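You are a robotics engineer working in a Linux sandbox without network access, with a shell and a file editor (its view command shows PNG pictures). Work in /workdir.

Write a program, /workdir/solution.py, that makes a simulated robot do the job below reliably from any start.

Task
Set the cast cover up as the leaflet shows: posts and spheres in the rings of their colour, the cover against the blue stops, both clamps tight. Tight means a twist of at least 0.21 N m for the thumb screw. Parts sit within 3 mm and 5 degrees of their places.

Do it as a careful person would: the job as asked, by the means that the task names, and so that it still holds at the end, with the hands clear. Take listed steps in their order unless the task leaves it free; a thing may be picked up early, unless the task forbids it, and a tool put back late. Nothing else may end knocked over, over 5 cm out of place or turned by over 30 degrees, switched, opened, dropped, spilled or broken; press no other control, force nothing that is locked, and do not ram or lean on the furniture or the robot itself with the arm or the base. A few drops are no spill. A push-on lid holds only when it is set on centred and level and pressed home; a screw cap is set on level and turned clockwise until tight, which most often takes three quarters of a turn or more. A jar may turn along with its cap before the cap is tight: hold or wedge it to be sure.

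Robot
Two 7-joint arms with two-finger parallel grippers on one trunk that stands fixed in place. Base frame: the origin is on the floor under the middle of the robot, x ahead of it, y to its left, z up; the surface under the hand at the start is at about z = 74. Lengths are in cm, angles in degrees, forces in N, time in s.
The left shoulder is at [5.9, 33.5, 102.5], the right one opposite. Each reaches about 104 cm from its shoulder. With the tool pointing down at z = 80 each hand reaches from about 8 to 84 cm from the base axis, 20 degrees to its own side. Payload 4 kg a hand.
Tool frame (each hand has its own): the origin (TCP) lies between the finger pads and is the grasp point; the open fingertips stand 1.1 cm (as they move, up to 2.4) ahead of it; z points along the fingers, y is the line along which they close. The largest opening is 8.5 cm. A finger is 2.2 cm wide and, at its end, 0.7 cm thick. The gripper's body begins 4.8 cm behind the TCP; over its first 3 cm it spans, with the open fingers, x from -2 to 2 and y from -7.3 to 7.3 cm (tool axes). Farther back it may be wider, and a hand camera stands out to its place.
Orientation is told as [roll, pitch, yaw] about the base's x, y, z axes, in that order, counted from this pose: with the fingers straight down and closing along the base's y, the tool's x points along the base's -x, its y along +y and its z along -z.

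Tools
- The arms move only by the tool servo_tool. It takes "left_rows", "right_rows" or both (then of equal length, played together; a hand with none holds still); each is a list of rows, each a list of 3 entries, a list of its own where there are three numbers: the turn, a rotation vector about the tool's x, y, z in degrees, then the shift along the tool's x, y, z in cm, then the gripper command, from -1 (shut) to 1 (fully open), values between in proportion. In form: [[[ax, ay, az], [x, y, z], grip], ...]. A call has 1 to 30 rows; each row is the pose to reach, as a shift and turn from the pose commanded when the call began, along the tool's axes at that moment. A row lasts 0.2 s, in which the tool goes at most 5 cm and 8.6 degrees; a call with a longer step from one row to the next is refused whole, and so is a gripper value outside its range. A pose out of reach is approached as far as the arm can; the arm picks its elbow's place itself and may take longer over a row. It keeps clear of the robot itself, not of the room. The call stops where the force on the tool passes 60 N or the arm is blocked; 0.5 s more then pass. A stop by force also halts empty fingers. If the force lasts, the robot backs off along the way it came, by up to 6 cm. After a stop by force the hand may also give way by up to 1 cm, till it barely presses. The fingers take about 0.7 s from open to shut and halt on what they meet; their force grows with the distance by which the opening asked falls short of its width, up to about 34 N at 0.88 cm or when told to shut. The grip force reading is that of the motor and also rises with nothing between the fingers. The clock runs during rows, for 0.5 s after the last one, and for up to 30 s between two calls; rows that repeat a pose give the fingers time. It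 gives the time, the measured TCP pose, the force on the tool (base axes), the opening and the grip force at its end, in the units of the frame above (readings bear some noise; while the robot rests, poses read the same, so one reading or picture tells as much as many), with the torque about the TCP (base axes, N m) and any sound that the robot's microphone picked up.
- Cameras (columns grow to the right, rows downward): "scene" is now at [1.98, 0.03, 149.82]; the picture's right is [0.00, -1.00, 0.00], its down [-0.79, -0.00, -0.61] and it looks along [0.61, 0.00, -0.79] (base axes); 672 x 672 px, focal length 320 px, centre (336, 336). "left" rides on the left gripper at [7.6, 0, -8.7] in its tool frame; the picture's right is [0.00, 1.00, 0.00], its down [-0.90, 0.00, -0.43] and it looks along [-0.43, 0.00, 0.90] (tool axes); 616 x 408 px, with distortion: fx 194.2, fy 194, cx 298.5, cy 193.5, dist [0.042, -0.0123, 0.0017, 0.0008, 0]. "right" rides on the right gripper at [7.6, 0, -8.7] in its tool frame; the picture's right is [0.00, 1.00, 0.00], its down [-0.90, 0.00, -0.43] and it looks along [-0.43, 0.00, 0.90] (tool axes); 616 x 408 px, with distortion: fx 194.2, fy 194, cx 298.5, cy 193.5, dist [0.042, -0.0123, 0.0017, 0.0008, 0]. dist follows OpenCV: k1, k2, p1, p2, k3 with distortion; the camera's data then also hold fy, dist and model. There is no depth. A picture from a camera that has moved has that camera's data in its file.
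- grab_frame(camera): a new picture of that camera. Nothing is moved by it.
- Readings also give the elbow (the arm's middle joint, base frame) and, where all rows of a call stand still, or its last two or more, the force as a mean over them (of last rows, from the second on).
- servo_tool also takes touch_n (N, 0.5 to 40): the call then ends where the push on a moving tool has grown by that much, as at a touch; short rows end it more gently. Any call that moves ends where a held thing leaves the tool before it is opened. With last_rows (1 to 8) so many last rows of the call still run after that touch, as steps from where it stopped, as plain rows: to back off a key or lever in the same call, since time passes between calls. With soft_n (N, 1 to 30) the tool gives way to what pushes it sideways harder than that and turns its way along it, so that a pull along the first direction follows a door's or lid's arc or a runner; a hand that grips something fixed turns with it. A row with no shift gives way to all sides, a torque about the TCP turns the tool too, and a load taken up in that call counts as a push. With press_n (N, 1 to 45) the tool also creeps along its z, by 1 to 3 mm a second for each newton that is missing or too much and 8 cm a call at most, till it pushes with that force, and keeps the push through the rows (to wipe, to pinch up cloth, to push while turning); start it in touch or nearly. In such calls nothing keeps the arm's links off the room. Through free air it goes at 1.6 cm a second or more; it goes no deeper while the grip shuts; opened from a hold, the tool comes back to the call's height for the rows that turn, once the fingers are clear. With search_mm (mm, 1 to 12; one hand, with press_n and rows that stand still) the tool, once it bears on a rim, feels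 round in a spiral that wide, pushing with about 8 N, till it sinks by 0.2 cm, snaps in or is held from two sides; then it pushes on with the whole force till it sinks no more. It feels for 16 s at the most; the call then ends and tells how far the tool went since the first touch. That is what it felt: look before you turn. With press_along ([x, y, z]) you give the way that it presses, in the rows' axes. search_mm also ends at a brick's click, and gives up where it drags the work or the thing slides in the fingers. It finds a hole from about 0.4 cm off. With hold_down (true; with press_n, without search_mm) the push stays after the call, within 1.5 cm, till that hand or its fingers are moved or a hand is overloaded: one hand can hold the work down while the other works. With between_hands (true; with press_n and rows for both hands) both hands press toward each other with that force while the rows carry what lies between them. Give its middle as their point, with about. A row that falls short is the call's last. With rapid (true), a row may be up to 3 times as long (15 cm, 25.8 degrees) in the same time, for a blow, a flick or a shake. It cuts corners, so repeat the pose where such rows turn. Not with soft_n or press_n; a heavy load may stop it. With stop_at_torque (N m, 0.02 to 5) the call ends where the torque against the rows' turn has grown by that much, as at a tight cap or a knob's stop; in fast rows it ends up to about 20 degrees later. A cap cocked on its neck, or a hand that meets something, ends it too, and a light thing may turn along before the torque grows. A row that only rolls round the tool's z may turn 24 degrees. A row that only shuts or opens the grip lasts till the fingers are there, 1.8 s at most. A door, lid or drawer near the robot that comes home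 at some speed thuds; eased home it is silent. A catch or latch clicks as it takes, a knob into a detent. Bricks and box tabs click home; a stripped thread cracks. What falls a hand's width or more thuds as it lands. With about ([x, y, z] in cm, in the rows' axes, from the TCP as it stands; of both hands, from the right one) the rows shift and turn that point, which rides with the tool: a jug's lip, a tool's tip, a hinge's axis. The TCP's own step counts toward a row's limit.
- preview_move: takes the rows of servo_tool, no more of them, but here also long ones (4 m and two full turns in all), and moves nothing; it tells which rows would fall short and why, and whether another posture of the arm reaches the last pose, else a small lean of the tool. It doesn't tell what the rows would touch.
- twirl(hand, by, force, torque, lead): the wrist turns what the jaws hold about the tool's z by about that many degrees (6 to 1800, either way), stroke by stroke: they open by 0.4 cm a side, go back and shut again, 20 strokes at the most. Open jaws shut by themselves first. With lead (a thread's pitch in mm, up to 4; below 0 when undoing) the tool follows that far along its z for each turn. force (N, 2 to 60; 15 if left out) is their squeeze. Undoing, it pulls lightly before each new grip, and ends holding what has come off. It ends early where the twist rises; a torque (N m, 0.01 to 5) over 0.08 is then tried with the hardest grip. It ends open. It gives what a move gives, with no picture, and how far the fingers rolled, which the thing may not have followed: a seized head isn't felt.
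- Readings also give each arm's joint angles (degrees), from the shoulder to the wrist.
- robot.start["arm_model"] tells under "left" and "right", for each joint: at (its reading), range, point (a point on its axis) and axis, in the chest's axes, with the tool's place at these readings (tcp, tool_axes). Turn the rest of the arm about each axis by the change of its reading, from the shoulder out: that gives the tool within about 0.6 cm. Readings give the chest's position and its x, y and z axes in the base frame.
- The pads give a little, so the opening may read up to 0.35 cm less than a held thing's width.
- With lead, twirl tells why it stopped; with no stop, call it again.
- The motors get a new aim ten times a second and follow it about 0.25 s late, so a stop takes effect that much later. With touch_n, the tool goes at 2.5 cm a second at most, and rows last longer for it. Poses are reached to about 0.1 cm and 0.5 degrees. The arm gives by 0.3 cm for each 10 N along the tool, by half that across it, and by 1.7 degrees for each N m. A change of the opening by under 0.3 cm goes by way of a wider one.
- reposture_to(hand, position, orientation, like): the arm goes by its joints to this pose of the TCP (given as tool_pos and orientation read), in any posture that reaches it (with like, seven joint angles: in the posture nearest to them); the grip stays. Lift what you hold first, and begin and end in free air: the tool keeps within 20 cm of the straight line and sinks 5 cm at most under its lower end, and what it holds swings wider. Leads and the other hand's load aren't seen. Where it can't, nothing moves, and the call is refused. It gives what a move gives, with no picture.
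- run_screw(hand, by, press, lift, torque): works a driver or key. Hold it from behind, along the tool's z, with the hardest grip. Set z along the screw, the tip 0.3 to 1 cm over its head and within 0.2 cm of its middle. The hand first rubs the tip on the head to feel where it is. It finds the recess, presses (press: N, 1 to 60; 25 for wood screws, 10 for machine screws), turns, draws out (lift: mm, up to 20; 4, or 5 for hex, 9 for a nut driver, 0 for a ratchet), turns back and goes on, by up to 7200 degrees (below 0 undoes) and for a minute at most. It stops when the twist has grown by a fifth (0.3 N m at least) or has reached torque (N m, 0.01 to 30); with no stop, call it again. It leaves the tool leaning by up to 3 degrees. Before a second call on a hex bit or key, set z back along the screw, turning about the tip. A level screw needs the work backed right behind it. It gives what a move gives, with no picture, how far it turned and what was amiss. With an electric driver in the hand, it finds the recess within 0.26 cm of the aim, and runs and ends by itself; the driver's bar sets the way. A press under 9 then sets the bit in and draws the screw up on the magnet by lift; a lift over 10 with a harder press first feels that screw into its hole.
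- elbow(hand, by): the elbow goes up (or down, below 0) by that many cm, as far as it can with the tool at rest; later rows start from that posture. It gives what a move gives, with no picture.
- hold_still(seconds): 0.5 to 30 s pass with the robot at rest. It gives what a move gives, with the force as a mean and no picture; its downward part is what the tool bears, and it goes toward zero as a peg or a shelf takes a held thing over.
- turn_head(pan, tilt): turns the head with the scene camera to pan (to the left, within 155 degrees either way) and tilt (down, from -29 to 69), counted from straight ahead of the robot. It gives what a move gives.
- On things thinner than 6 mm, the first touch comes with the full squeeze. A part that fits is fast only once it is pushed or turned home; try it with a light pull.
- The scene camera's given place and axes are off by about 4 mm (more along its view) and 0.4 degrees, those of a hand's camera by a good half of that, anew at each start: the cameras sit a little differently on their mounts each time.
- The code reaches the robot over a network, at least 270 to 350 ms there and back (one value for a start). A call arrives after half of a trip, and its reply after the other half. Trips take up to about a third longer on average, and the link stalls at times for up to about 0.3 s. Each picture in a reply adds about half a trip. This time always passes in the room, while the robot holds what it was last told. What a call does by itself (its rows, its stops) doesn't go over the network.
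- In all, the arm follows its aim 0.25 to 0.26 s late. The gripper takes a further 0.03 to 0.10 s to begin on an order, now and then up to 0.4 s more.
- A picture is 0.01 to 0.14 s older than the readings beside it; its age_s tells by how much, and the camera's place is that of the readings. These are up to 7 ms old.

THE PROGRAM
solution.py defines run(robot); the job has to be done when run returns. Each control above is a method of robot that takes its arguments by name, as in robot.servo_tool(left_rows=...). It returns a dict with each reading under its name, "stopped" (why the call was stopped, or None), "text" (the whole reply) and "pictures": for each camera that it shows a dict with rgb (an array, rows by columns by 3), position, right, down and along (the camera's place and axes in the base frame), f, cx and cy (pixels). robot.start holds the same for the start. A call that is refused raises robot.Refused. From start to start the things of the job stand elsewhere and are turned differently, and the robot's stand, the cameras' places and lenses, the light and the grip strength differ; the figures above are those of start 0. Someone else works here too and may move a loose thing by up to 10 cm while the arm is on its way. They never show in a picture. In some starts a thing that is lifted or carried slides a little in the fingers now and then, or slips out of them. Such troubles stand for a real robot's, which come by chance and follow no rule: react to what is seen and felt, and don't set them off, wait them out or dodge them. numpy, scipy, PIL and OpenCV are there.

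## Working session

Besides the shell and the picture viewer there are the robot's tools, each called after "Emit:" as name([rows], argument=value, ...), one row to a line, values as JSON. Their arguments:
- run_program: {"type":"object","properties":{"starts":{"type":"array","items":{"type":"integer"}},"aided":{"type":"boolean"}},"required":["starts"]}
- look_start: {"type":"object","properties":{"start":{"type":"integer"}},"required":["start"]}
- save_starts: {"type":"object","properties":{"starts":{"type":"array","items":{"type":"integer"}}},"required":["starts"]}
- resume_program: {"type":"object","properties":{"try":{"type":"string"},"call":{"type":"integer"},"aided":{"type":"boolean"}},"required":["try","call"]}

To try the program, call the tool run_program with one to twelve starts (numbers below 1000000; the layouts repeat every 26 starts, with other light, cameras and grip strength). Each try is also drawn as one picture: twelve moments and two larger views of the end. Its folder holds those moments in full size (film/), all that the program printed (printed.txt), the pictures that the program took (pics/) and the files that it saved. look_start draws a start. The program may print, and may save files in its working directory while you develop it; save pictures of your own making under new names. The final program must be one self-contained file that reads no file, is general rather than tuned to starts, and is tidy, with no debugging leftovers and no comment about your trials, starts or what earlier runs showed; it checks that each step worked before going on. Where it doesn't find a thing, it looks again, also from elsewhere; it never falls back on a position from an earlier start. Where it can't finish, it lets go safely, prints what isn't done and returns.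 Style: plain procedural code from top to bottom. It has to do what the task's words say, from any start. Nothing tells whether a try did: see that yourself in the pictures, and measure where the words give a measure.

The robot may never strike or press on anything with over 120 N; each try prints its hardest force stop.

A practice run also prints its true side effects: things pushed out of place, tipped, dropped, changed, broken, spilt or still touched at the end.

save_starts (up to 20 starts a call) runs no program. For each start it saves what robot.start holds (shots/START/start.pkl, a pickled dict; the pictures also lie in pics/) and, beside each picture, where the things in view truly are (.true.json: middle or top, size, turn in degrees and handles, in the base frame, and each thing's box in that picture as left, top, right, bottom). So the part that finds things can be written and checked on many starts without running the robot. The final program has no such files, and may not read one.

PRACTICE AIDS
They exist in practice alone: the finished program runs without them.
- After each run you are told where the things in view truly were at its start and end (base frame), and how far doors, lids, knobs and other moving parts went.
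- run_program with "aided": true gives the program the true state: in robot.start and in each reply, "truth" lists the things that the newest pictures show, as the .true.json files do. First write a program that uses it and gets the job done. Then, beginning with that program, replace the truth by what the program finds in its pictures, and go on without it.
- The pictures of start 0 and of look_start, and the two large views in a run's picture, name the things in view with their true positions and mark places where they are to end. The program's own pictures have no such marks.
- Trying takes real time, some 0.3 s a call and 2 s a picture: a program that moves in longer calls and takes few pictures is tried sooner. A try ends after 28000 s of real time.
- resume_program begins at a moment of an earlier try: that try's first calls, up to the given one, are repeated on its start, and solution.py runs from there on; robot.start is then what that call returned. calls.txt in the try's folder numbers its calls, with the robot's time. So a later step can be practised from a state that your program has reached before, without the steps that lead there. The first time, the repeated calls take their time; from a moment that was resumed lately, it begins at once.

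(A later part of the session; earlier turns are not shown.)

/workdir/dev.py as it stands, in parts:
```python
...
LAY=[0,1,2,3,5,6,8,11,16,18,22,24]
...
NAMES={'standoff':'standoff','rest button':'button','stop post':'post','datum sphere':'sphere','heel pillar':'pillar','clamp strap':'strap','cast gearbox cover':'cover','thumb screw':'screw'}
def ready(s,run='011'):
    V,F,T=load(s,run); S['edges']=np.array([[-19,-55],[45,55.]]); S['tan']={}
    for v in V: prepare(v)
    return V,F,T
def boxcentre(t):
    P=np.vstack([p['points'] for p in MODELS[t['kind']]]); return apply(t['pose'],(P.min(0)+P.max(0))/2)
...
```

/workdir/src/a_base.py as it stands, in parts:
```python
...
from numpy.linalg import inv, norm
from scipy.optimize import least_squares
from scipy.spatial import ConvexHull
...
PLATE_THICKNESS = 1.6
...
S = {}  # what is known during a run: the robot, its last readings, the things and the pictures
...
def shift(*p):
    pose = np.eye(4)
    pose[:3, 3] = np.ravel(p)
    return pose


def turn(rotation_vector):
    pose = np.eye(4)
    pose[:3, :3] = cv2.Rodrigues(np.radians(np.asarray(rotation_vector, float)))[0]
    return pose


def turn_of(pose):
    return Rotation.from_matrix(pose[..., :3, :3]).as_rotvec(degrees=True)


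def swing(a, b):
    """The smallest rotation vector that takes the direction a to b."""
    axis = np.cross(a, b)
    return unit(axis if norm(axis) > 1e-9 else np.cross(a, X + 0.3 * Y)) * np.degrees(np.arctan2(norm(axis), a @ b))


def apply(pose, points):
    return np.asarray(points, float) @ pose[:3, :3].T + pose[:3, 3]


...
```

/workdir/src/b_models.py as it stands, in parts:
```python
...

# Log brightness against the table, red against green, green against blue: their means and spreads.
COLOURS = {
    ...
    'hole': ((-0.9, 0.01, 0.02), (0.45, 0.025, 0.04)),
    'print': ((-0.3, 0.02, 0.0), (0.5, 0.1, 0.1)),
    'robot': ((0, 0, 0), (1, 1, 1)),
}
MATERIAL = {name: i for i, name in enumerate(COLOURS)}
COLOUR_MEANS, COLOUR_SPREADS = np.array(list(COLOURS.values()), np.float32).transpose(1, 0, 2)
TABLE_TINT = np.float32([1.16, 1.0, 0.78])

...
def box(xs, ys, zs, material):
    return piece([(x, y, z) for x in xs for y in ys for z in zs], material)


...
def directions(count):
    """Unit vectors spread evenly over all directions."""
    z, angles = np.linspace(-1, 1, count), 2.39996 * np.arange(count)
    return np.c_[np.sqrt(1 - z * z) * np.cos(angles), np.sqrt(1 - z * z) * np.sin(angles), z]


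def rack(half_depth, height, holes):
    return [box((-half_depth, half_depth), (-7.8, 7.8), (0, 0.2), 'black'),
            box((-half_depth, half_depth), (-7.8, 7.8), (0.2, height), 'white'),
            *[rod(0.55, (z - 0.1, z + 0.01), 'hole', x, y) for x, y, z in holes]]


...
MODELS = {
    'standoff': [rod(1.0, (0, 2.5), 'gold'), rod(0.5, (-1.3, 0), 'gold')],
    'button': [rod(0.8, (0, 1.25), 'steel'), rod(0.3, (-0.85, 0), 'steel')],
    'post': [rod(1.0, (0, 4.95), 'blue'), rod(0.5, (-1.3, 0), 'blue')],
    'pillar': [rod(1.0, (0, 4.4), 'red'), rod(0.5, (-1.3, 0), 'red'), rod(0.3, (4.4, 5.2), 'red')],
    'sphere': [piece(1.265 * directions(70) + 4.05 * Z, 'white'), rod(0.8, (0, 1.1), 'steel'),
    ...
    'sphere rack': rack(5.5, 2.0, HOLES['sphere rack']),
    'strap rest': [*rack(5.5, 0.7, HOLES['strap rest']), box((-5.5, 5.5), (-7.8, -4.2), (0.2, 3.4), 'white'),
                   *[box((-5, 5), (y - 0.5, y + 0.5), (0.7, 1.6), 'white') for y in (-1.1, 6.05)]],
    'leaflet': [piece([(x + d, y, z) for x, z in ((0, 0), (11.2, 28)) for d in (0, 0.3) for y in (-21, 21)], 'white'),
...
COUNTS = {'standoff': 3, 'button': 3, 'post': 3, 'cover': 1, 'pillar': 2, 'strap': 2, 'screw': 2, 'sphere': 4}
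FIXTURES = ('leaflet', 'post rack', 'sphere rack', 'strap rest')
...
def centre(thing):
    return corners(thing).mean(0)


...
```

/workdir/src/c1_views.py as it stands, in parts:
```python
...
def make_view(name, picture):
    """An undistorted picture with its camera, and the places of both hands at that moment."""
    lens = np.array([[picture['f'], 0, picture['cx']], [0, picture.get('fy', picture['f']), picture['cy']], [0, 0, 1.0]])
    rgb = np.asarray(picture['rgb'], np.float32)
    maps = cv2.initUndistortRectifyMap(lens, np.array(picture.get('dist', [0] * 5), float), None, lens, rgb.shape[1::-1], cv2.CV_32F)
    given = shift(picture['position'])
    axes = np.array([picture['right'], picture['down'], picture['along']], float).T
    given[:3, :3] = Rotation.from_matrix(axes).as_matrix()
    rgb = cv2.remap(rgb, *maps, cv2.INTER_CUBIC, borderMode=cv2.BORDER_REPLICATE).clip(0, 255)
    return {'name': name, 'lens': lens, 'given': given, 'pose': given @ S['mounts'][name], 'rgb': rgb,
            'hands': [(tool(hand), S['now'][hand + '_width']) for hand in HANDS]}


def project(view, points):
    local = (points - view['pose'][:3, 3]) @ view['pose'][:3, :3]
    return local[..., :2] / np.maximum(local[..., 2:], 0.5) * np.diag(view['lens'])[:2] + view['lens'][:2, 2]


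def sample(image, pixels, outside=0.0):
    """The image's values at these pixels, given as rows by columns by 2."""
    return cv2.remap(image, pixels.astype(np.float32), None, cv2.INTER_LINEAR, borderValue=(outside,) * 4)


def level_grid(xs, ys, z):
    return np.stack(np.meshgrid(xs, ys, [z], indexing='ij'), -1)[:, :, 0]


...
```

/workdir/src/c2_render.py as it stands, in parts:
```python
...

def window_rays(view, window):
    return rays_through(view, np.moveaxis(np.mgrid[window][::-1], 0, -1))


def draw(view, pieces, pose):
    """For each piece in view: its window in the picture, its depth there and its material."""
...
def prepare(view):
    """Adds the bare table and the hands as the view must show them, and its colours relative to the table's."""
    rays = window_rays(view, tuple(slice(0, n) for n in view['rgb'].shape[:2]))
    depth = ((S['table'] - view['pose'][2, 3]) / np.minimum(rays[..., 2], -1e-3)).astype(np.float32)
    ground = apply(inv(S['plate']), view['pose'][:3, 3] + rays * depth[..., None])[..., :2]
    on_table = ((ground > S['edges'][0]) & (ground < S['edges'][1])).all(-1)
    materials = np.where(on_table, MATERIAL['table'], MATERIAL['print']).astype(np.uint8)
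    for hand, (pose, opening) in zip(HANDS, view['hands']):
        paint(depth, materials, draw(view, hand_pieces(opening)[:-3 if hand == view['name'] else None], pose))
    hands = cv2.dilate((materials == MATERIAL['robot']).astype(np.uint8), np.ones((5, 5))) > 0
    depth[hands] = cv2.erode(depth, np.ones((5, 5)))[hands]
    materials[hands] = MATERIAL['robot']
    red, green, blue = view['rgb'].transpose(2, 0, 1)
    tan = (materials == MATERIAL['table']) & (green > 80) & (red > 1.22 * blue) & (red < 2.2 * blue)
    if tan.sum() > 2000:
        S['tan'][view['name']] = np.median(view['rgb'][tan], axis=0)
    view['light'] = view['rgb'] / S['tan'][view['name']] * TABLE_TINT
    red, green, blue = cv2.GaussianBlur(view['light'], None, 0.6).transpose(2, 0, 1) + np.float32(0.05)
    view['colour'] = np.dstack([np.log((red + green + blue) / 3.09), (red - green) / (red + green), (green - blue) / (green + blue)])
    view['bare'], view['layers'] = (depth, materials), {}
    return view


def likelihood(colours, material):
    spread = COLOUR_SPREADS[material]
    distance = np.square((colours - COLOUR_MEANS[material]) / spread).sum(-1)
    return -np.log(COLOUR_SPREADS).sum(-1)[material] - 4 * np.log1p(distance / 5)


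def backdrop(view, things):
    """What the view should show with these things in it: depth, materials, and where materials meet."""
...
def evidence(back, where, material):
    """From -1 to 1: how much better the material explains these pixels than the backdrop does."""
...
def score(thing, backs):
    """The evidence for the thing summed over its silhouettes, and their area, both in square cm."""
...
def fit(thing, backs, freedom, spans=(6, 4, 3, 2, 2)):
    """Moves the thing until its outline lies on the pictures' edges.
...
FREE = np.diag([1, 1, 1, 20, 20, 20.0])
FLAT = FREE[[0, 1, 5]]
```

View /workdir/v/a.png

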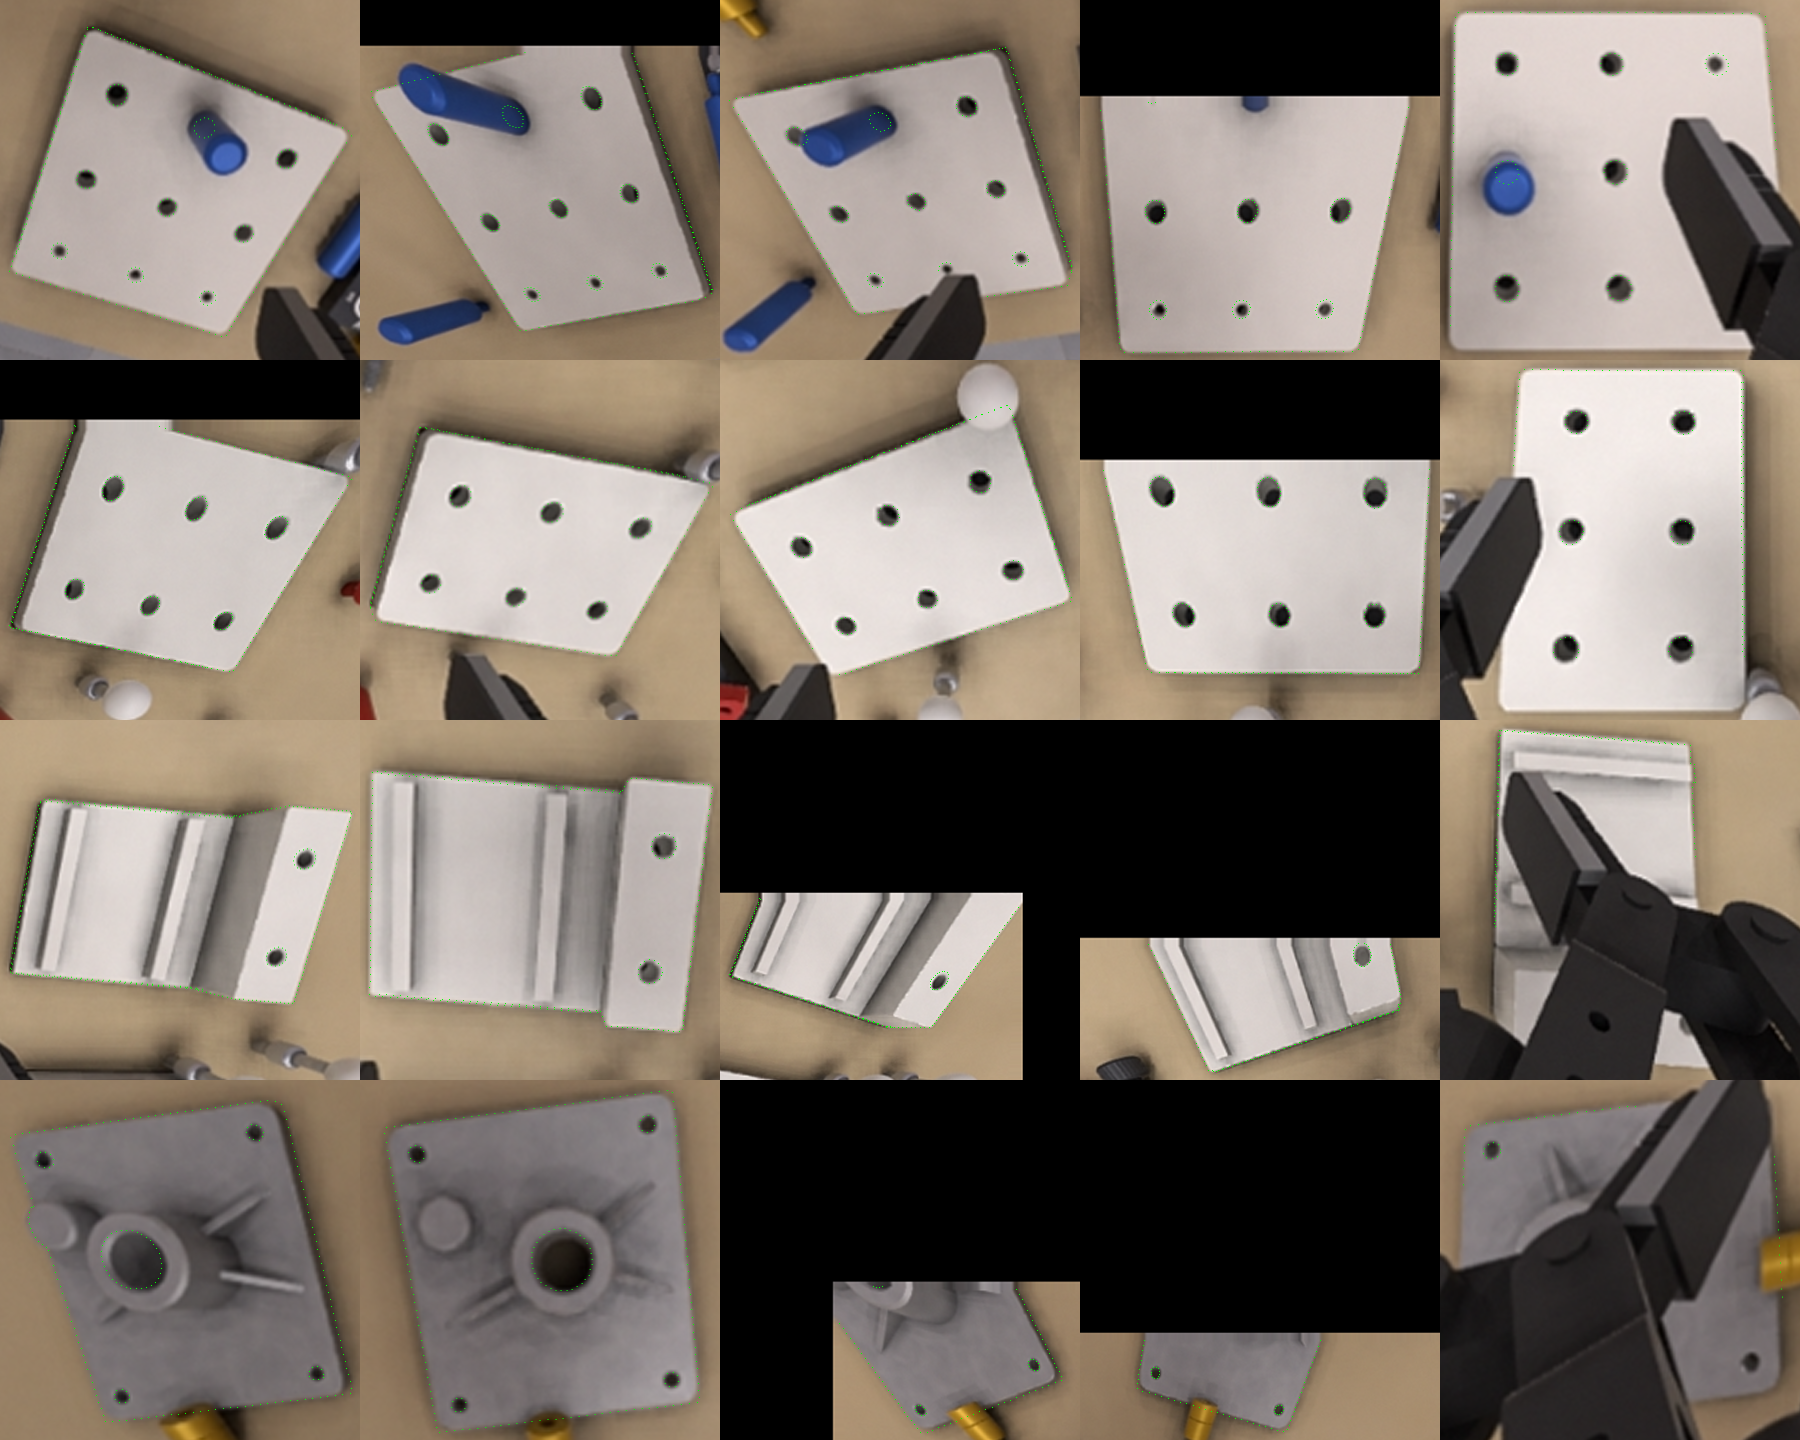

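```bash
cd /workdir; python3 - <<'E'
import re
def sub(f,a,b,n=1):
    s=open(f).read(); assert a in s,(f,a); open(f,'w').write(s.replace(a,b))
sub('src/b_models.py','''    return [box((-half_depth, half_depth), (-7.8, 7.8), (0, 0.2), 'black'),
            box((-half_depth, half_depth), (-7.8, 7.8), (0.2, height), 'white'),
''','''    return [*block((-half_depth, half_depth), (-7.8, 7.8), height),
''')
sub('src/b_models.py','def rack(half','''def block(xs, ys, height):
    return [box(xs, ys, (0, height - 0.05), 'shade'), box(xs, ys, (height - 0.05, height), 'white')]


def rack(half''')
sub('src/b_models.py',"""box((-5.5, 5.5), (-7.8, -4.2), (0.2, 3.4), 'white'),
                   *[box((-5, 5), (y - 0.5, y + 0.5), (0.7, 1.6), 'white') for y in (-1.1, 6.05)]],""","""*block((-5.5, 5.5), (-7.8, -4.2), 3.4),
                   *block((-5, 5), (-1.6, -0.6), 1.6), *block((-5, 5), (5.55, 6.55), 1.6)],""")
sub('src/b_models.py',"    'print':","    'shade': ((-0.5, 0.02, 0.025), (0.45, 0.018, 0.03)),\n    'print':")
sub('src/c1_views.py',"""'rgb': rgb,
""","""'rgb': rgb,
            'blind': cv2.remap(np.zeros(rgb.shape[:2], np.uint8), *maps, cv2.INTER_NEAREST, borderValue=1) > 0,
""")
sub('src/c2_render.py',"    hands = cv2.dilate(","    depth[view['blind']], materials[view['blind']] = 0, MATERIAL['robot']\n    hands = cv2.dilate(")
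E
cat > src/c3_find.py <<'E'


# ---------------------------------------------------------------- finding things

def find_table_edges(views):
    """The table's corners in the plate's frame, from where the pictures show its colour."""
    grid = level_grid(np.arange(-40, 70, 0.5), np.arange(-90, 90, 0.5), -PLATE_THICKNESS)
    tan = 0
    for view in views:
        colours = sample(view['colour'], project(view, apply(S['plate'], grid)), 9)
        tan = tan + (likelihood(colours, MATERIAL['table']) > likelihood(colours, MATERIAL['print']) + 2)
    _, regions, sizes, _ = cv2.connectedComponentsWithStats(cv2.morphologyEx(np.uint8(tan > 0), cv2.MORPH_OPEN, np.ones((5, 5))))
    top = regions == 1 + sizes[1:, cv2.CC_STAT_AREA].argmax()
    xs, ys = grid[top.sum(1) > 30, 0, 0], grid[0, top.sum(0) > 30, 1]
    return np.array([[xs[0], ys[0]], [xs[-1], ys[-1]]])


def votes(backs, material, points):
    """The mean evidence for the material at these points, over the views that see them."""
    total = seen = 0
    flat = points.reshape(len(points), -1, 3).astype(np.float32)
    for back in backs:
        view = back['view']
        pixels = project(view, flat)
        depth = (flat - view['pose'][:3, 3]) @ view['pose'][:3, 2]
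        visible = (depth > 3) & (depth < 0.3 + sample(np.where(back['materials'] == MATERIAL['robot'], 0, back['depth']), pixels))
        weight = visible * np.minimum(1, 35 / np.maximum(depth, 3)) ** 2
        total = total + weight * sample(evidence(back, np.s_[:, :], material).astype(np.float32), pixels)
        seen = seen + weight
    return (total / (seen + 0.5)).reshape(points.shape[:-1]).astype(np.float32)


def table_grid(cell, heights):
    low, high = S['edges']
    axes = np.arange(low[0] - 2, min(high[0], 50), cell), np.arange(low[1], high[1], cell), heights - PLATE_THICKNESS
    return apply(S['plate'], np.stack(np.meshgrid(*axes, indexing='ij'), -1))


def judged(thing, backs):
    thing['score'], area = score(thing, backs)
    thing['match'] = thing['score'] / (area + 1)
    return thing


def find_flat(kind, backs):
    """Guesses at a thing that lies flat on the table, from the shape of its footprint."""
    height, material, xs, ys = {'leaflet': (0.5, 'white', (0, 1.5), (-21, 21)), 'cover': (0.6, 'cast', (-6.2, 6.2), (-6.8, 6.8)),
                                'post rack': (2, 'white', (-7.8, 7.8), (-7.8, 7.8)),
                                'sphere rack': (2, 'white', (-5.5, 5.5), (-7.8, 7.8)),
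                                'strap rest': (1.2, 'white', (-5.5, 5.5), (-7.8, 7.8))}[kind]
    cell = 0.5
    grid = table_grid(cell, np.array([height]))[:, :, 0]
    image = votes(backs, MATERIAL[material], grid)
    patch = level_grid(*[np.arange(-48, 49) * cell] * 2, 0)
    yaws, responses = np.arange(-90, 90, 4), []
    for yaw in yaws:
        x, y, _ = np.moveaxis(apply(turn(-Z * yaw), patch), -1, 0)
        outside = np.max([xs[0] - x, x - xs[1] - 6 * (kind == 'leaflet'), ys[0] - y, y - ys[1]], axis=0)
        template = 1.0 * ((outside < 0) & (x < xs[1])) - ((outside > 0) & (outside < 2) & (x < xs[1] + 2))
        responses.append(cv2.filter2D(image, -1, template, borderType=cv2.BORDER_CONSTANT))
    responses, guesses = np.array(responses), []
    for _ in range(3):
        k, i, j = np.unravel_index(responses.argmax(), responses.shape)
        pose = shift(*grid[i, j, :2], S['table']) @ turn(Z * yaws[k] + turn_of(S['plate']))
        for yaw in {'cover': (0, 90, 180, 270), 'strap rest': (0, 180)}.get(kind, (0,)):
            guesses.append(judged(fit({'kind': kind, 'pose': pose @ turn(Z * yaw)}, backs, FLAT, (9, 6, 4, 2, 2)), backs))
        responses[:, norm(grid - grid[i, j], axis=-1) < 7] = -np.inf
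    return guesses


def spine(kind):
    """Points along a part's length, with their materials and weights; also the direction of that length."""
    axis = 0 if kind == 'strap' else 2
    points, materials, weights = [], [], []
    for part in MODELS[kind]:
        low, high = part['points'].min(0), part['points'].max(0)
        count = int(np.ceil((high - low)[axis] / 0.7))
        for s in (np.arange(count) + 0.5) / count:
            points.append(np.where(np.arange(3) == axis, low + s * (high - low), (low + high) / 2))
            materials.append(part['material'])
            weights.append((high - low)[1] * (high - low)[axis] / count)
    return np.array(points), materials, np.array(weights), np.eye(3)[axis]


def guess_part(kind, material, seed, grid, volumes, backs):
    """The best fit of the part among poses that put a piece of that material at the seed."""
    points, materials, weights, axis = spine(kind)
    headings = np.vstack([directions(90), [apply(turn(Z * a), X) for a in range(0, 360, 15)]])
    anchors = points[np.array(materials) == material]
    lifts = np.array([-0.8, 0, 0.8])[:, None, None, None, None] * Z
    spots = seed + lifts + ((points - anchors[:, None]) @ axis)[:, None, :, None] * headings[:, None]
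    steps = np.array([grid[1, 0, 0], grid[0, 1, 0], grid[0, 0, 1]]) - grid[0, 0, 0]
    cells = np.round((spots - grid[0, 0, 0]) @ inv(steps)).astype(int).clip(0, np.array(grid.shape[:3]) - 1)
    merit = sum(w * volumes[m][tuple(np.moveaxis(cells[..., k, :], -1, 0))] for k, (m, w) in enumerate(zip(materials, weights)))
    merit -= (spots[..., 2] < S['table'] + 0.1) @ weights
    guesses = []
    for _ in range(8):
        lift, anchor, k = np.unravel_index(merit.argmax(), merit.shape)
        merit[:, :, headings @ headings[k] > 0.93] = -np.inf
        attitudes = [turn(swing(Z, headings[k]))]
        if kind == 'strap':
            level = turn(Z * np.degrees(np.arctan2(headings[k][1], headings[k][0])))
            attitudes = [level @ turn(-Y * np.degrees(np.arcsin(headings[k][2]))) @ turn(X * roll) for roll in (0, 90)]
        guesses += [judged({'kind': kind, 'pose': shift(seed + lifts[lift].ravel()) @ attitude @ shift(-anchors[anchor])}, backs)
                    for attitude in attitudes]
    guesses = [judged(fit(guess, backs, FREE), backs) for guess in sorted(guesses, key=merit_of)[-3:]]
    best = max(guesses, key=merit_of)
    middle = MODELS[kind][0]['points'].mean(0)
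    guesses.append(judged(fit({'kind': kind, 'pose': best['pose'] @ shift(middle) @ turn(Y * 180) @ shift(-middle)}, backs, FREE), backs))
    return max(guesses, key=merit_of)


def merit_of(thing):
    return thing['score'] * (0.3 + thing.get('support', 0))


def nearest_views(backs, point, count=7):
    """The backdrops of the views that see the point from nearest."""
    seeing = []
    for back in backs:
        view = back['view']
        column, row = project(view, point).round().astype(int)
        height, width = back['depth'].shape
        if 0 <= column < width and 0 <= row < height and back['materials'][row, column] != MATERIAL['robot']:
            seeing.append(back)
    return sorted(seeing, key=lambda back: norm(back['view']['pose'][:3, 3] - point))[:count]


def missing(kind):
    return COUNTS.get(kind, 1) - sum(thing['kind'] == kind for thing in S['things'])


def convincing(thing):
    return thing['match'] > 0.25 and thing['support'] > 0.25 and thing['outline'] > 20


def find_parts(material, kinds, views):
    """Adds the missing parts of these kinds that the views show, starting from patches of the material."""
    material = MATERIAL[material]
    backs = [backdrop(view, S['things']) for view in views]
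    grid = table_grid(0.5, np.arange(0.4, 11, 0.6))
    volumes = {m: votes(backs, m, grid) for m in {part['material'] for kind in kinds for part in MODELS[kind]}}
    strength = gaussian_filter(volumes[material], 0.8, mode='nearest')
    guesses = []
    for _ in range(2 * sum(map(missing, kinds)) + 3):
        cell = np.unravel_index(strength.argmax(), strength.shape)
        if strength[cell] < 0.15:
            break
        seed, near = grid[cell], nearest_views(backs, grid[cell])
        found = [guess_part(kind, material, seed, grid, volumes, near) for kind in kinds]
        guesses += found
        strength[norm((grid - seed) * (1, 1, 0.5), axis=-1) < 1.6] = 0
        best = max(found, key=merit_of)
        if convincing(best):
            for spot in apply(best['pose'], spine(best['kind'])[0]):
                strength[norm(grid - spot, axis=-1) < 1.5] = 0
    while guesses:
        best = max(guesses, key=merit_of)
        guesses = [guess for guess in guesses if guess is not best]
        if convincing(best) and missing(best['kind']):
            S['things'].append(best)
            backs = [backdrop(view, S['things']) for view in views]
            guesses = [judged(guess, nearest_views(backs, centre(guess))) for guess in guesses if gap(guess, best) > -0.3]


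def gap(part, thing):
    """How far the middle line of the part keeps from the thing's surface; negative inside it."""
    points = apply(inv(thing['pose']) @ part['pose'], spine(part['kind'])[0])
    return min((points @ p['planes'][:, :3].T + p['planes'][:, 3]).max(1).min() for p in MODELS[thing['kind']])


def find_missing(views):
    """Searches the views for every thing that is not known yet."""
    for kind in (*FIXTURES, 'cover'):
        if missing(kind):
            guesses = [guess for guess in find_flat(kind, [backdrop(view, S['things']) for view in views]) if convincing(guess)]
            S['things'] += sorted(guesses, key=merit_of)[-1:]
    for material, kinds in (('red', ('pillar', 'strap')), ('blue', ('post',)), ('gold', ('standoff',)), ('white', ('sphere',)),
                            ('black', ('screw',)), ('steel', ('sphere', 'screw', 'button'))):
        for _ in range(2):
            wanted = [kind for kind in kinds if missing(kind)]
            if wanted:
                find_parts(material, wanted, views)
E
sed -i 's/^from scipy.optimize/from scipy.ndimage import gaussian_filter\nfrom scipy.optimize/' src/a_base.py
cat >> dev.py <<'E'
def full(s,run='011'):
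    V,F,T=ready(s,run); S['edges']=find_table_edges(V)
    for v in V: prepare(v)
    S['things']=[{'kind':'plate','pose':S['plate']}]
    return V,F,T
def tilt(t): return np.degrees(np.arccos(np.clip(t['pose'][2,2],-1,1)))
def report(T,verbose=True):
    used=[];out=[]
    for t in S['things'][1:]:
        c=boxcentre(t); m=min((x for x in T if NAMES[x['name']]==t['kind']),key=lambda x:norm(c-x['centre']),default=None)
        if m is not None and norm(c-m['centre'])>3: m=None
        if m: used.append(m)
        bad=m is not None and (norm(c-m['centre'])>0.22 or (abs(tilt(t)-m['tilt'])>5 and t['kind']!='strap'))
        if verbose or bad or (m is None and t['kind'] in('standoff','button','post','sphere','cover')): print('  %-11s'%t['kind'],c-[*S['plate'][:2,3],74],'t%.0f m%.2f s%.2f n%d'%(tilt(t),t['match'],t['support'],t['outline']),*( (c-m['centre'],m['tilt']) if m else ()),'BAD'*bad)
    for x in T:
        if not any(x is u for u in used): print('  MISSED',x['name'],np.array(x['centre'])-[*S['plate'][:2,3],74],x['tilt'])
    ms={k:missing(k) for k in (*COUNTS,*FIXTURES) if missing(k)}
    if ms: print('  missing',ms)
E
cat > t2.py <<'E'
from dev import *
for s in eval(sys.argv[1]):
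    V,F,T=full(s); t=time.time(); find_missing(V); print(s,S['edges'].ravel(),'%.0f s'%(time.time()-t)); report(T,len(sys.argv)>2)
    pickle.dump(S['things'],open(f'v/things{s}.pkl','wb'))
E
python3 t2.py [22] v
```

```text
22 [-19.5 -64.5  42.   64.5] 45 s
  leaflet     [32.27  2.51 14.02] t0 m0.78 s0.31 n80 
  post rack   [-5.97 28.48  1.02] t0 m0.93 s0.62 n2338 
  sphere rack [ -4.09 -28.5    1.02] t0 m0.91 s0.63 n2217 
  strap rest  [ 13.49 -31.73   1.72] t0 m0.95 s0.64 n1506 Traceback (most recent call last):
  File "/workdir/t2.py", line 3, in <module>
    V,F,T=full(s); t=time.time(); find_missing(V); print(s,S['edges'].ravel(),'%.0f s'%(time.time()-t)); report(T,len(sys.argv)>2)
                                                                                                         ~~~~~~^^^^^^^^^^^^^^^^^^^
  File "/workdir/dev.py", line 69, in report
    if verbose or bad or (m is None and t['kind'] in('standoff','button','post','sphere','cover')): print('  %-11s'%t['kind'],c-[*S['plate'][:2,3],74],'t%.0f m%.2f s%.2f n%d'%(tilt(t),t['match'],t['support'],t['outline']),*( (c-m['centre'],m['tilt']) if m else ()),'BAD'*bad)
                                                                                                                                                                                                                                                                         ~~~~~^~~~
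TypeError: can't multiply sequence by non-int of type 'numpy.bool'
```

```bash
cd /workdir; sed -i "s/'BAD'\*bad/'BAD'*int(bad)/" dev.py; export OMP_NUM_THREADS=1; python3 -m cProfile -s tottime t2.py [22] v | head -50 | cut -c1-160
```

```text
22 [-19.5 -64.5  42.   64.5] 74 s
  leaflet     [32.27  2.51 14.02] t0 m0.78 s0.31 n80 
  post rack   [-5.97 28.48  1.02] t0 m0.93 s0.62 n2338 
  sphere rack [ -4.09 -28.5    1.02] t0 m0.91 s0.63 n2217 
  strap rest  [ 13.49 -31.73   1.72] t0 m0.95 s0.64 n1506 
  cover       [15.01 34.18  1.77] t0 m0.89 s0.51 n702 [0.06 0.14 0.07] 0 
  strap       [-11.23 -12.09   1.93] t22 m0.91 s0.64 n750 
  strap       [ 9.62 -8.89  2.22] t1 m0.83 s0.59 n630 [-0.03  0.06  0.02] 0 
  pillar      [ -3.18 -42.54   3.13] t1 m0.93 s0.65 n336 
  pillar      [-15.98 -21.16   3.32] t1 m0.85 s0.61 n377 [-0.03  0.1   0.02] 0 
  post        [-3.78 15.95  1.05] t90 m0.92 s0.61 n482 [0.07 0.   0.05] 90 
  post        [-11.62  40.37   2.86] t6 m0.88 s0.52 n228 [ 0.03  0.32 -0.24] 0 BAD
  post        [-0.75 28.61  3.5 ] t3 m0.73 s0.52 n278 [ 0.1   0.16 -0.3 ] 0 BAD
  standoff    [-11.98   9.69   1.85] t2 m0.90 s0.63 n273 [ 0.07  0.04 -0.05] 0 
  standoff    [14.25  6.59  1.81] t6 m0.88 s0.63 n227 [ 0.1  -0.06 -0.09] 0 BAD
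  standoff    [ 6.52 34.08  1.06] t71 m0.93 s0.53 n273 [ 0.07  0.04 -0.04] 69 
  sphere      [-12.35 -27.33   3.32] t2 m0.60 s0.54 n203 [-0.1   0.13  0.02] 0 
  sphere      [  3.37 -41.8    3.25] t3 m0.48 s0.48 n250 [-0.08 -0.15 -0.05] 0 
  screw       [  7.11 -17.56   0.94] t81 m0.77 s0.41 n621 
  screw       [ 27.49 -33.39   0.87] t82 m0.79 s0.48 n250 
  MISSED rest button [-16.65  11.64   1.  ] 0
  MISSED rest button [ 0.05 43.64  1.  ] 0
  MISSED rest button [-3.85 -0.06  1.7 ] 0
  MISSED datum sphere [-13.95 -39.26   3.3 ] 0
  MISSED datum sphere [  2.25 -35.66   3.3 ] 0
  missing {'button': 3, 'sphere': 2}
         15185411 function calls (15168009 primitive calls) in 76.635 seconds

   Ordered by: internal time

   ncalls  tottime  percall  cumtime  percall filename:lineno(function)
   682222   13.122    0.000   13.122    0.000 {method 'reduce' of 'numpy.ufunc' objects}
   109375    9.544    0.000   14.352    0.000 c2_render.py:61(likelihood)
   154014    8.555    0.000    9.493    0.000 c1_views.py:19(project)
    73345    4.866    0.000    9.279    0.000 b_models.py:122(cast)
       19    4.353    0.229   23.106    1.216 c3_find.py:18(votes)
    13590    4.066    0.000   16.398    0.001 c2_render.py:108(outline)
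    25904    2.557    0.000    2.557    0.000 {remap}
        8    2.353    0.294   63.964    7.995 c3_find.py:137(find_parts)
     1618    2.191    0.001   15.258    0.009 c2_render.py:89(score)
   146037    1.994    0.000    2.762    0.000 _index_tricks_impl.py:344(__getitem__)
    12662    1.943    0.000    7.146    0.001 c2_render.py:138(find_edges)
    23787    1.458    0.000   13.544    0.001 c2_render.py:80(evidence)
   471147    1.411    0.000    1.411    0.000 {method 'astype' of 'numpy.ndarray' objects}
   101185    1.407    0.000    5.014    0.000 _linalg.py:2623(norm)
    38183    0.985    0.000    1.415    0.000 c2_render.py:5(rays_through)
    81940    0.803    0.000    0.838    0.000 a_base.py:59(apply)
      491    0.792    0.002   26.680    0.054 c2_render.py:159(fit)
     8722    0.654    0.000   10.488    0.001 c2_render.py:14(draw)
   162322    0.574    0.000    0.850    0.000 numeric.py:1420(normalize_axis_tuple)
```

```bash
cd /workdir; export OMP_NUM_THREADS=1; cat > t3.py <<'E'
from dev import *
ST={}
for s in LAY:
    V,F,T=full(s)
    for kind in (*FIXTURES,'cover'):
        g=[g for g in find_flat(kind,[backdrop(v,S['things']) for v in V]) if convincing(g)]
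        S['things']+=sorted(g,key=merit_of)[-1:]
    print(s,S['edges'].ravel(),[(t['kind'][:4],(t['pose'][:2,3]-S['plate'][:2,3]).round(1),round(turn_of(t['pose'])[2]),round(t['match'],2),round(t['support'],2)) for t in S['things'][1:2]],len(S['things']),{k:v.round() for k,v in S['tan'].items()})
    for x in T:
        k=NAMES[x['name']]
        if x['tilt']==0 and k not in('cover',):
            t={'kind':k,'pose':turn(Z*x['yaw']) if k=='strap' else np.eye(4)}; t['pose']=shift(x['centre']-boxcentre(t))@t['pose']; S['things'].append(t)
    pickle.dump(S['things'],open(f'v/true{s}.pkl','wb'))
    for v in V:
        b=backdrop(v,S['things']); inner=(b['range'][0]==b['range'][1])&(b['depth']<40)
        for n,m in MATERIAL.items():
            c=v['colour'][inner&(b['materials']==m)]
            if len(c): ST.setdefault(n,[]).append(c[np.random.rand(len(c))<min(1,2000/len(c))])
        for kind,m,n in (('button','steel','btn'),('sphere','white','ball')):
            b2=backdrop(v,[t for t in S['things'] if t['kind']==kind]); c=v['colour'][inner&(b2['materials']==MATERIAL[m])&(b['materials']==MATERIAL[m])]
            ST.setdefault(n,[]).append(c)
np.set_printoptions(precision=3)
for n,l in ST.items():
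    c=np.vstack(l); print('%-6s'%n,len(c),*np.percentile(c,[2,16,50,84,98],axis=0).T)
E
python3 t3.py | sed 's/np.float64//g; s/array//g; s/dtype=float32//g'
```

```text
0 [-19.5 -64.5  40.   64.5] [('leaf', ([26.8, -4.8]), 0, (0.68), (0.46))] 6 {'left': ([162., 148., 131.], ), 'right': ([162., 146., 130.], )}
1 [-19.5 -64.5  40.   64.5] [('leaf', ([26., -4.]), 6, (0.69), (0.42))] 6 {'left': ([205., 176., 145.], ), 'right': ([181., 150., 119.], )}
2 [-19.5 -64.5  38.5  64.5] [('leaf', ([23. , -0.4]), 0, (0.73), (0.39))] 6 {'left': ([178., 156., 129.], ), 'right': ([206., 178., 151.], )}
3 [-19.5 -65.   40.   64.5] [('leaf', ([26.5, -2.3]), 2, (0.69), (0.43))] 6 {'left': ([204., 174., 143.], ), 'right': ([182., 163., 141.], )}
5 [-19.5 -64.5  39.5  64.5] [('leaf', ([27. , -1.5]), 5, (0.64), (0.43))] 6 {'left': ([190., 157., 126.], ), 'right': ([216., 187., 157.], )}
6 [-19.5 -64.5  39.   64.5] [('leaf', ([23.6, -1. ]), 3, (0.75), (0.38))] 6 {'left': ([170., 142., 113.], ), 'right': ([146., 123.,  97.], )}
8 [-19.5 -64.5  42.5  64.5] [('leaf', ([23.1,  6.8]), 5, (0.81), (0.43))] 6 {'left': ([175., 145., 111.], ), 'right': ([165., 136., 104.], )}
11 [-19.5 -65.   39.5  64.5] [('leaf', ([21.8, -5.9]), -4, (0.74), (0.35))] 6 {'left': ([151., 133., 109.], ), 'right': ([168., 147., 121.], )}
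16 [-19.5 -65.   39.5  64.5] [('leaf', ([25.4, -4.3]), -1, (0.74), (0.47))] 6 {'left': ([161., 136., 103.], ), 'right': ([160., 137., 106.], )}
18 [-19.5 -64.5  40.   64.5] [('leaf', ([22.4, -9.1]), 3, (0.73), (0.33))] 6 {'left': ([184., 164., 138.], ), 'right': ([183., 163., 141.], )}
22 [-19.5 -64.5  42.   64.5] [('leaf', ([24.4,  4. ]), -11, (0.78), (0.31))] 6 {'left': ([160., 136., 108.], ), 'right': ([181., 158., 127.], )}
24 [-19.5 -65.   39.   64.5] [('leaf', ([26.7,  1.4]), 2, (0.67), (0.39))] 6 {'left': ([177., 154., 122.], ), 'right': ([158., 134., 106.], )}
table  336132 [-0.637 -0.147  0.     0.056  0.111] [0.06  0.067 0.071 0.075 0.084] [0.077 0.11  0.117 0.121 0.127]
plate  335489 [-1.898 -0.942 -0.824 -0.681 -0.37 ] [0.    0.008 0.016 0.025 0.235] [-0.041 -0.03  -0.021 -0.012  0.068]
white  337070 [-0.095  0.188  0.289  0.349  0.405] [0.01  0.019 0.022 0.026 0.032] [0.012 0.016 0.024 0.03  0.037]
cast   137231 [-0.621 -0.237 -0.07   0.006  0.162] [0.008 0.013 0.018 0.022 0.049] [-0.01  -0.005  0.002  0.01   0.058]
steel  58554 [-0.971 -0.519 -0.283  0.015  0.37 ] [0.006 0.017 0.03  0.062 0.074] [-0.016 -0.003  0.015  0.077  0.105]
black  16517 [-1.935 -1.484 -0.619 -0.444 -0.182] [0.323 0.439 0.494 0.565 0.678] [-0.045  0.011  0.027  0.058  0.157]
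gold   56838 [-1.313 -0.747 -0.49  -0.123  0.122] [0.083 0.119 0.146 0.171 0.203] [0.305 0.405 0.484 0.57  0.639]
blue   85244 [-1.109 -0.847 -0.651 -0.392 -0.09 ] [-0.232 -0.206 -0.164 -0.064  0.015] [-0.3   -0.281 -0.245 -0.175 -0.054]
red    141092 [-1.836 -1.12  -0.696 -0.468 -0.195] [0.018 0.388 0.501 0.544 0.63 ] [-0.02   0.015  0.036  0.107  0.148]
hole   44959 [-1.942 -1.329 -0.836 -0.517 -0.049] [0.007 0.017 0.028 0.043 0.071] [-0.012  0.006  0.03   0.043  0.098]
print  336233 [-1.64  -0.988 -0.266  0.197  0.359] [0.003 0.013 0.024 0.041 0.534] [-0.05  -0.009  0.006  0.032  0.098]
robot  335328 [-2.268 -1.56  -1.238 -0.141  0.293] [0.01  0.023 0.042 0.064 0.106] [-0.027 -0.001  0.016  0.037  0.121]
btn    24742 [-1.133 -0.397 -0.096  0.147  0.433] [0.003 0.015 0.026 0.06  0.072] [-0.02  -0.008  0.01   0.076  0.106]
ball   85145 [-0.155 -0.003  0.178  0.319  0.411] [0.009 0.021 0.027 0.037 0.053] [0.01  0.017 0.026 0.036 0.062]
shade  150260 [-1.657 -0.775 -0.421 -0.213 -0.07 ] [0.023 0.031 0.048 0.058 0.104] [0.022 0.037 0.056 0.069 0.112]
```

```bash
cd /workdir; export OMP_NUM_THREADS=1; cat > ed.py <<'E'
def sub(f,a,b):
    f='/workdir/src/'+f if '/' not in f else f
    s=open(f).read(); assert s.count(a)==1,(f,s.count(a),a); open(f,'w').write(s.replace(a,b))
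def setfn(f,name,new):
    import re
    f='/workdir/src/'+f; s=open(f).read()
    m=re.search(r'^def '+name+r'\(.*?(?=^\S|\Z)',s,re.S|re.M); m=re.search(r'^def '+name+r'\(.*?\n(?=\n\n\S|\Z)',s,re.S|re.M); assert m,name
    open(f,'w').write(s[:m.start()]+new.strip('\n')+'\n'+s[m.end():])
E
python3 - <<'E'
from ed import *
setfn('b_models.py','cast','''
def cast(part, pose, origin, rays):
    """How far along each ray from the origin the convex piece is entered; infinite where it is missed."""
    normals = part['planes'][:, :3] @ pose[:3, :3].T
    room = normals @ (pose[:3, 3] - origin) - part['planes'][:, 3]
    nearness = normals / room[:, None] @ rays.reshape(-1, 3).T
    enter, leave = nearness[room < 0].min(0, initial=1), nearness[room >= 0].max(0, initial=0)
    return np.where(enter > leave, 1 / np.maximum(enter, 1e-12), np.inf).reshape(rays.shape[:-1])
''')
setfn('c2_render.py','window_rays','''
def window_rays(view, window):
    right, down, ahead = (view['pose'][:3, :3] @ inv(view['lens'])).T
    return np.arange(window[0].start, window[0].stop)[:, None, None] * down + (np.arange(window[1].start, window[1].stop)[:, None] * right + ahead)
''')
setfn('c2_render.py','likelihood','''
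def likelihood(colours, material):
    distance = sum(np.square((colours[..., i] - COLOUR_MEANS[:, i][material]) / COLOUR_SPREADS[:, i][material]) for i in range(3))
    return COLOUR_PEAKS[material] - 4 * np.log1p(distance / 5)
''')
sub('c2_render.py',"(red - green) / (red + green), (green - blue) / (green + blue)])","(red - blue) / (red + blue),\n                                (red + blue - 2 * green) / (red + blue + 2 * green)])")
sub('c2_render.py',"(red > 1.22 * blue)","(red > 1.17 * blue)")
sub('b_models.py',"TABLE_TINT = np.float32([1.16, 1.0, 0.78])","COLOUR_PEAKS = -np.log(COLOUR_SPREADS).sum(1)\nTABLE_TINT = np.float32([1.12, 1.0, 0.82])")
setfn('c3_find.py','votes','''
def votes(backs, material, grid):
    """The mean evidence for the material at the grid's points, over the views that see them."""
    total, seen = np.zeros((2, grid.shape[2], *grid.shape[:2]), np.float32)
    for back in backs:
        view = back['view']
        if 'height' not in back:
            back['height'] = np.float32(view['pose'][2, 3] + back['depth'] * view['slope'] + 99 * (back['materials'] == MATERIAL['robot']))
        weight = np.minimum(1, 35 / np.maximum(back['depth'], 1)) ** 2
        image = cv2.merge([evidence(back, np.s_[:, :], material) * weight, weight, back['height'] - 200])
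        for k, start in enumerate(grid[0, 0]):
            steps = np.c_[grid[0, 1, k] - start, grid[1, 0, k] - start, start - view['pose'][:3, 3]]
            steps = view['lens'] @ view['pose'][:3, :3].T @ steps
            layer = cv2.warpPerspective(image, steps, grid.shape[1::-1], flags=cv2.WARP_INVERSE_MAP | cv2.INTER_NEAREST)
            ahead = steps[2, 0] * np.arange(grid.shape[1]) + (steps[2, 1] * np.arange(len(grid)) + steps[2, 2])[:, None]
            visible = (layer[..., 2] + 200 < start[2] + 0.3) & (ahead > 3)
            total[k] += layer[..., 0] * visible
            seen[k] += layer[..., 1] * visible
    return np.moveaxis(total / (seen + 0.5), 0, -1)
''')
sub('c3_find.py',"""    grid = table_grid(cell, np.array([height]))[:, :, 0]
    image = votes(backs, MATERIAL[material], grid)
""","""    grid = table_grid(cell, np.array([height]))
    image, grid = votes(backs, MATERIAL[material], grid)[..., 0], grid[:, :, 0]
""")
sub('c2_render.py',"view['bare'], view['layers'] = (depth, materials), {}","view['bare'], view['layers'], view['slope'] = (depth, materials), {}, np.float32(rays[..., 2])")
s=open('src/b_models.py').read()
i=s.index("# Log brightness"); j=s.index("MATERIAL = ")
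s=s[:i]+'''# Log brightness against the table, red against blue, green against both: their means and spreads.
COLOURS = {
    'table': ((-0.03, 0.146, -0.012), (0.16, 0.012, 0.005)),
    'plate': ((-0.82, -0.04, 0.012), (0.2, 0.02, 0.008)),
    'white': ((0.24, 0.005, 0.002), (0.14, 0.015, 0.006)),
    'cast': ((-0.1, -0.02, 0.008), (0.16, 0.015, 0.006)),
    'steel': ((-0.2, 0.01, 0.005), (0.3, 0.045, 0.01)),
    'black': ((-1.35, 0.0, 0.005), (0.3, 0.04, 0.012)),
    'gold': ((-0.45, 0.56, -0.11), (0.3, 0.1, 0.04)),
    'blue': ((-0.62, -0.42, 0.05), (0.25, 0.1, 0.03)),
    'red': ((-0.65, 0.5, 0.31), (0.3, 0.09, 0.07)),
    'hole': ((-0.9, 0.02, 0.003), (0.45, 0.035, 0.012)),
    'shade': ((-0.45, 0.06, -0.002), (0.35, 0.03, 0.008)),
    'print': ((-0.3, 0.0, 0.005), (0.6, 0.1, 0.04)),
    'robot': ((0, 0, 0), (1, 1, 1)),
}
'''+s[j:]
open('src/b_models.py','w').write(s)
sub('/workdir/t3.py',"turn(Z*x['yaw'])","turn(Z*(x['yaw']+180))")
E
python3 t3.py | tail -14; python3 t2.py [22] v
```

```text
plate  335193 [-1.889 -0.939 -0.82  -0.678 -0.366] [-0.068 -0.055 -0.043 -0.028  0.232] [0.003 0.017 0.022 0.028 0.148]
white  336131 [-0.091  0.191  0.291  0.35   0.403] [-0.011 -0.002  0.005  0.013  0.026] [-0.007 -0.001  0.003  0.006  0.009]
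cast   137434 [-0.618 -0.235 -0.068  0.003  0.162] [-0.038 -0.028 -0.02  -0.011  0.068] [0.    0.007 0.011 0.015 0.018]
steel  58552 [-0.972 -0.518 -0.281  0.016  0.373] [-0.042 -0.023  0.002  0.101  0.139] [-0.011 -0.003  0.009  0.017  0.024]
black  14066 [-1.943 -1.462 -0.93  -0.807 -0.555] [-0.046 -0.034 -0.012  0.112  0.545] [0.002 0.014 0.022 0.056 0.357]
gold   56837 [-1.329 -0.761 -0.504 -0.134  0.116] [0.362 0.477 0.559 0.655 0.73 ] [-0.119 -0.108 -0.097 -0.075 -0.042]
blue   85289 [-1.1   -0.836 -0.64  -0.382 -0.081] [-0.522 -0.489 -0.425 -0.272 -0.079] [0.038 0.077 0.096 0.113 0.125]
red    143423 [-1.869 -1.161 -0.636 -0.47  -0.195] [0.354 0.448 0.512 0.582 0.65 ] [0.145 0.269 0.322 0.359 0.464]
hole   44942 [-1.941 -1.329 -0.836 -0.516 -0.046] [-0.03  -0.012  0.022  0.047  0.13 ] [-0.012 -0.003  0.003  0.011  0.024]
print  335225 [-1.639 -0.99  -0.268  0.203  0.361] [-0.062 -0.031 -0.003  0.027  0.485] [-0.009  0.002  0.012  0.02   0.355]
robot  335947 [-2.266 -1.559 -1.239 -0.144  0.294] [-0.038 -0.007  0.026  0.065  0.175] [-0.016  0.003  0.014  0.023  0.065]
btn    24741 [-1.128 -0.398 -0.094  0.151  0.437] [-0.045 -0.029 -0.007  0.098  0.137] [-0.012 -0.004  0.01   0.018  0.026]
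ball   85144 [-0.16  -0.001  0.181  0.323  0.411] [-0.011 -0.     0.012  0.031  0.074] [-0.007  0.     0.004  0.008  0.013]
shade  150212 [-1.661 -0.779 -0.422 -0.211 -0.068] [0.01  0.031 0.066 0.089 0.19 ] [-0.008 -0.004 -0.     0.004  0.021]
22 [-19.5 -64.5  42.   64.5] 23 s
  leaflet     [32.26  2.51 14.02] t0 m0.93 s0.32 n80 
  post rack   [-5.96 28.48  1.02] t0 m0.96 s0.61 n2338 
  sphere rack [ -4.08 -28.5    1.02] t0 m0.96 s0.63 n2216 
  strap rest  [ 13.48 -31.72   1.72] t0 m0.98 s0.64 n1506 
  cover       [15.02 34.18  1.77] t0 m0.92 s0.55 n701 [0.07 0.14 0.07] 0 
  strap       [-11.23 -12.09   1.93] t23 m0.94 s0.68 n750 
  strap       [ 9.62 -8.89  2.22] t0 m0.79 s0.60 n633 [-0.03  0.06  0.02] 0 
  pillar      [ -3.17 -42.55   3.12] t1 m0.94 s0.68 n339 
  pillar      [-15.96 -21.17   3.33] t1 m0.89 s0.65 n375 [-0.01  0.09  0.03] 0 
  post        [-3.75 15.95  1.05] t89 m0.97 s0.60 n481 [0.1  0.   0.05] 90 
  post        [-11.59  40.21   2.92] t4 m0.96 s0.58 n239 [ 0.06  0.16 -0.18] 0 BAD
  post        [-0.78 28.53  3.46] t1 m0.91 s0.60 n239 [ 0.07  0.09 -0.34] 0 BAD
  standoff    [-11.99   9.68   1.85] t2 m0.93 s0.65 n273 [ 0.07  0.04 -0.05] 0 
  standoff    [ 6.51 34.07  1.07] t71 m0.94 s0.56 n273 [ 0.07  0.03 -0.03] 69 
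  standoff    [14.23  6.61  1.83] t6 m0.91 s0.63 n226 [ 0.08 -0.04 -0.07] 0 BAD
  sphere      [  3.4  -41.65   3.23] t2 m0.80 s0.56 n261 [-0.05  0.   -0.07] 0 
  sphere      [-12.34 -27.34   3.32] t1 m0.63 s0.59 n203 [-0.09  0.11  0.02] 0 
  screw       [  7.11 -17.57   0.91] t81 m0.87 s0.41 n616 
  screw       [ 27.5  -33.39   0.83] t81 m0.87 s0.50 n253 
  sphere      [  2.16 -35.64   3.25] t1 m0.72 s0.49 n338 [-0.09  0.02 -0.05] 0 
  sphere      [-14.06 -39.2    3.25] t0 m0.65 s0.51 n178 [-0.11  0.05 -0.05] 0 
  MISSED rest button [-16.65  11.64   1.  ] 0
  MISSED rest button [ 0.05 43.64  1.  ] 0
  MISSED rest button [-3.85 -0.06  1.7 ] 0
  missing {'button': 3}
```

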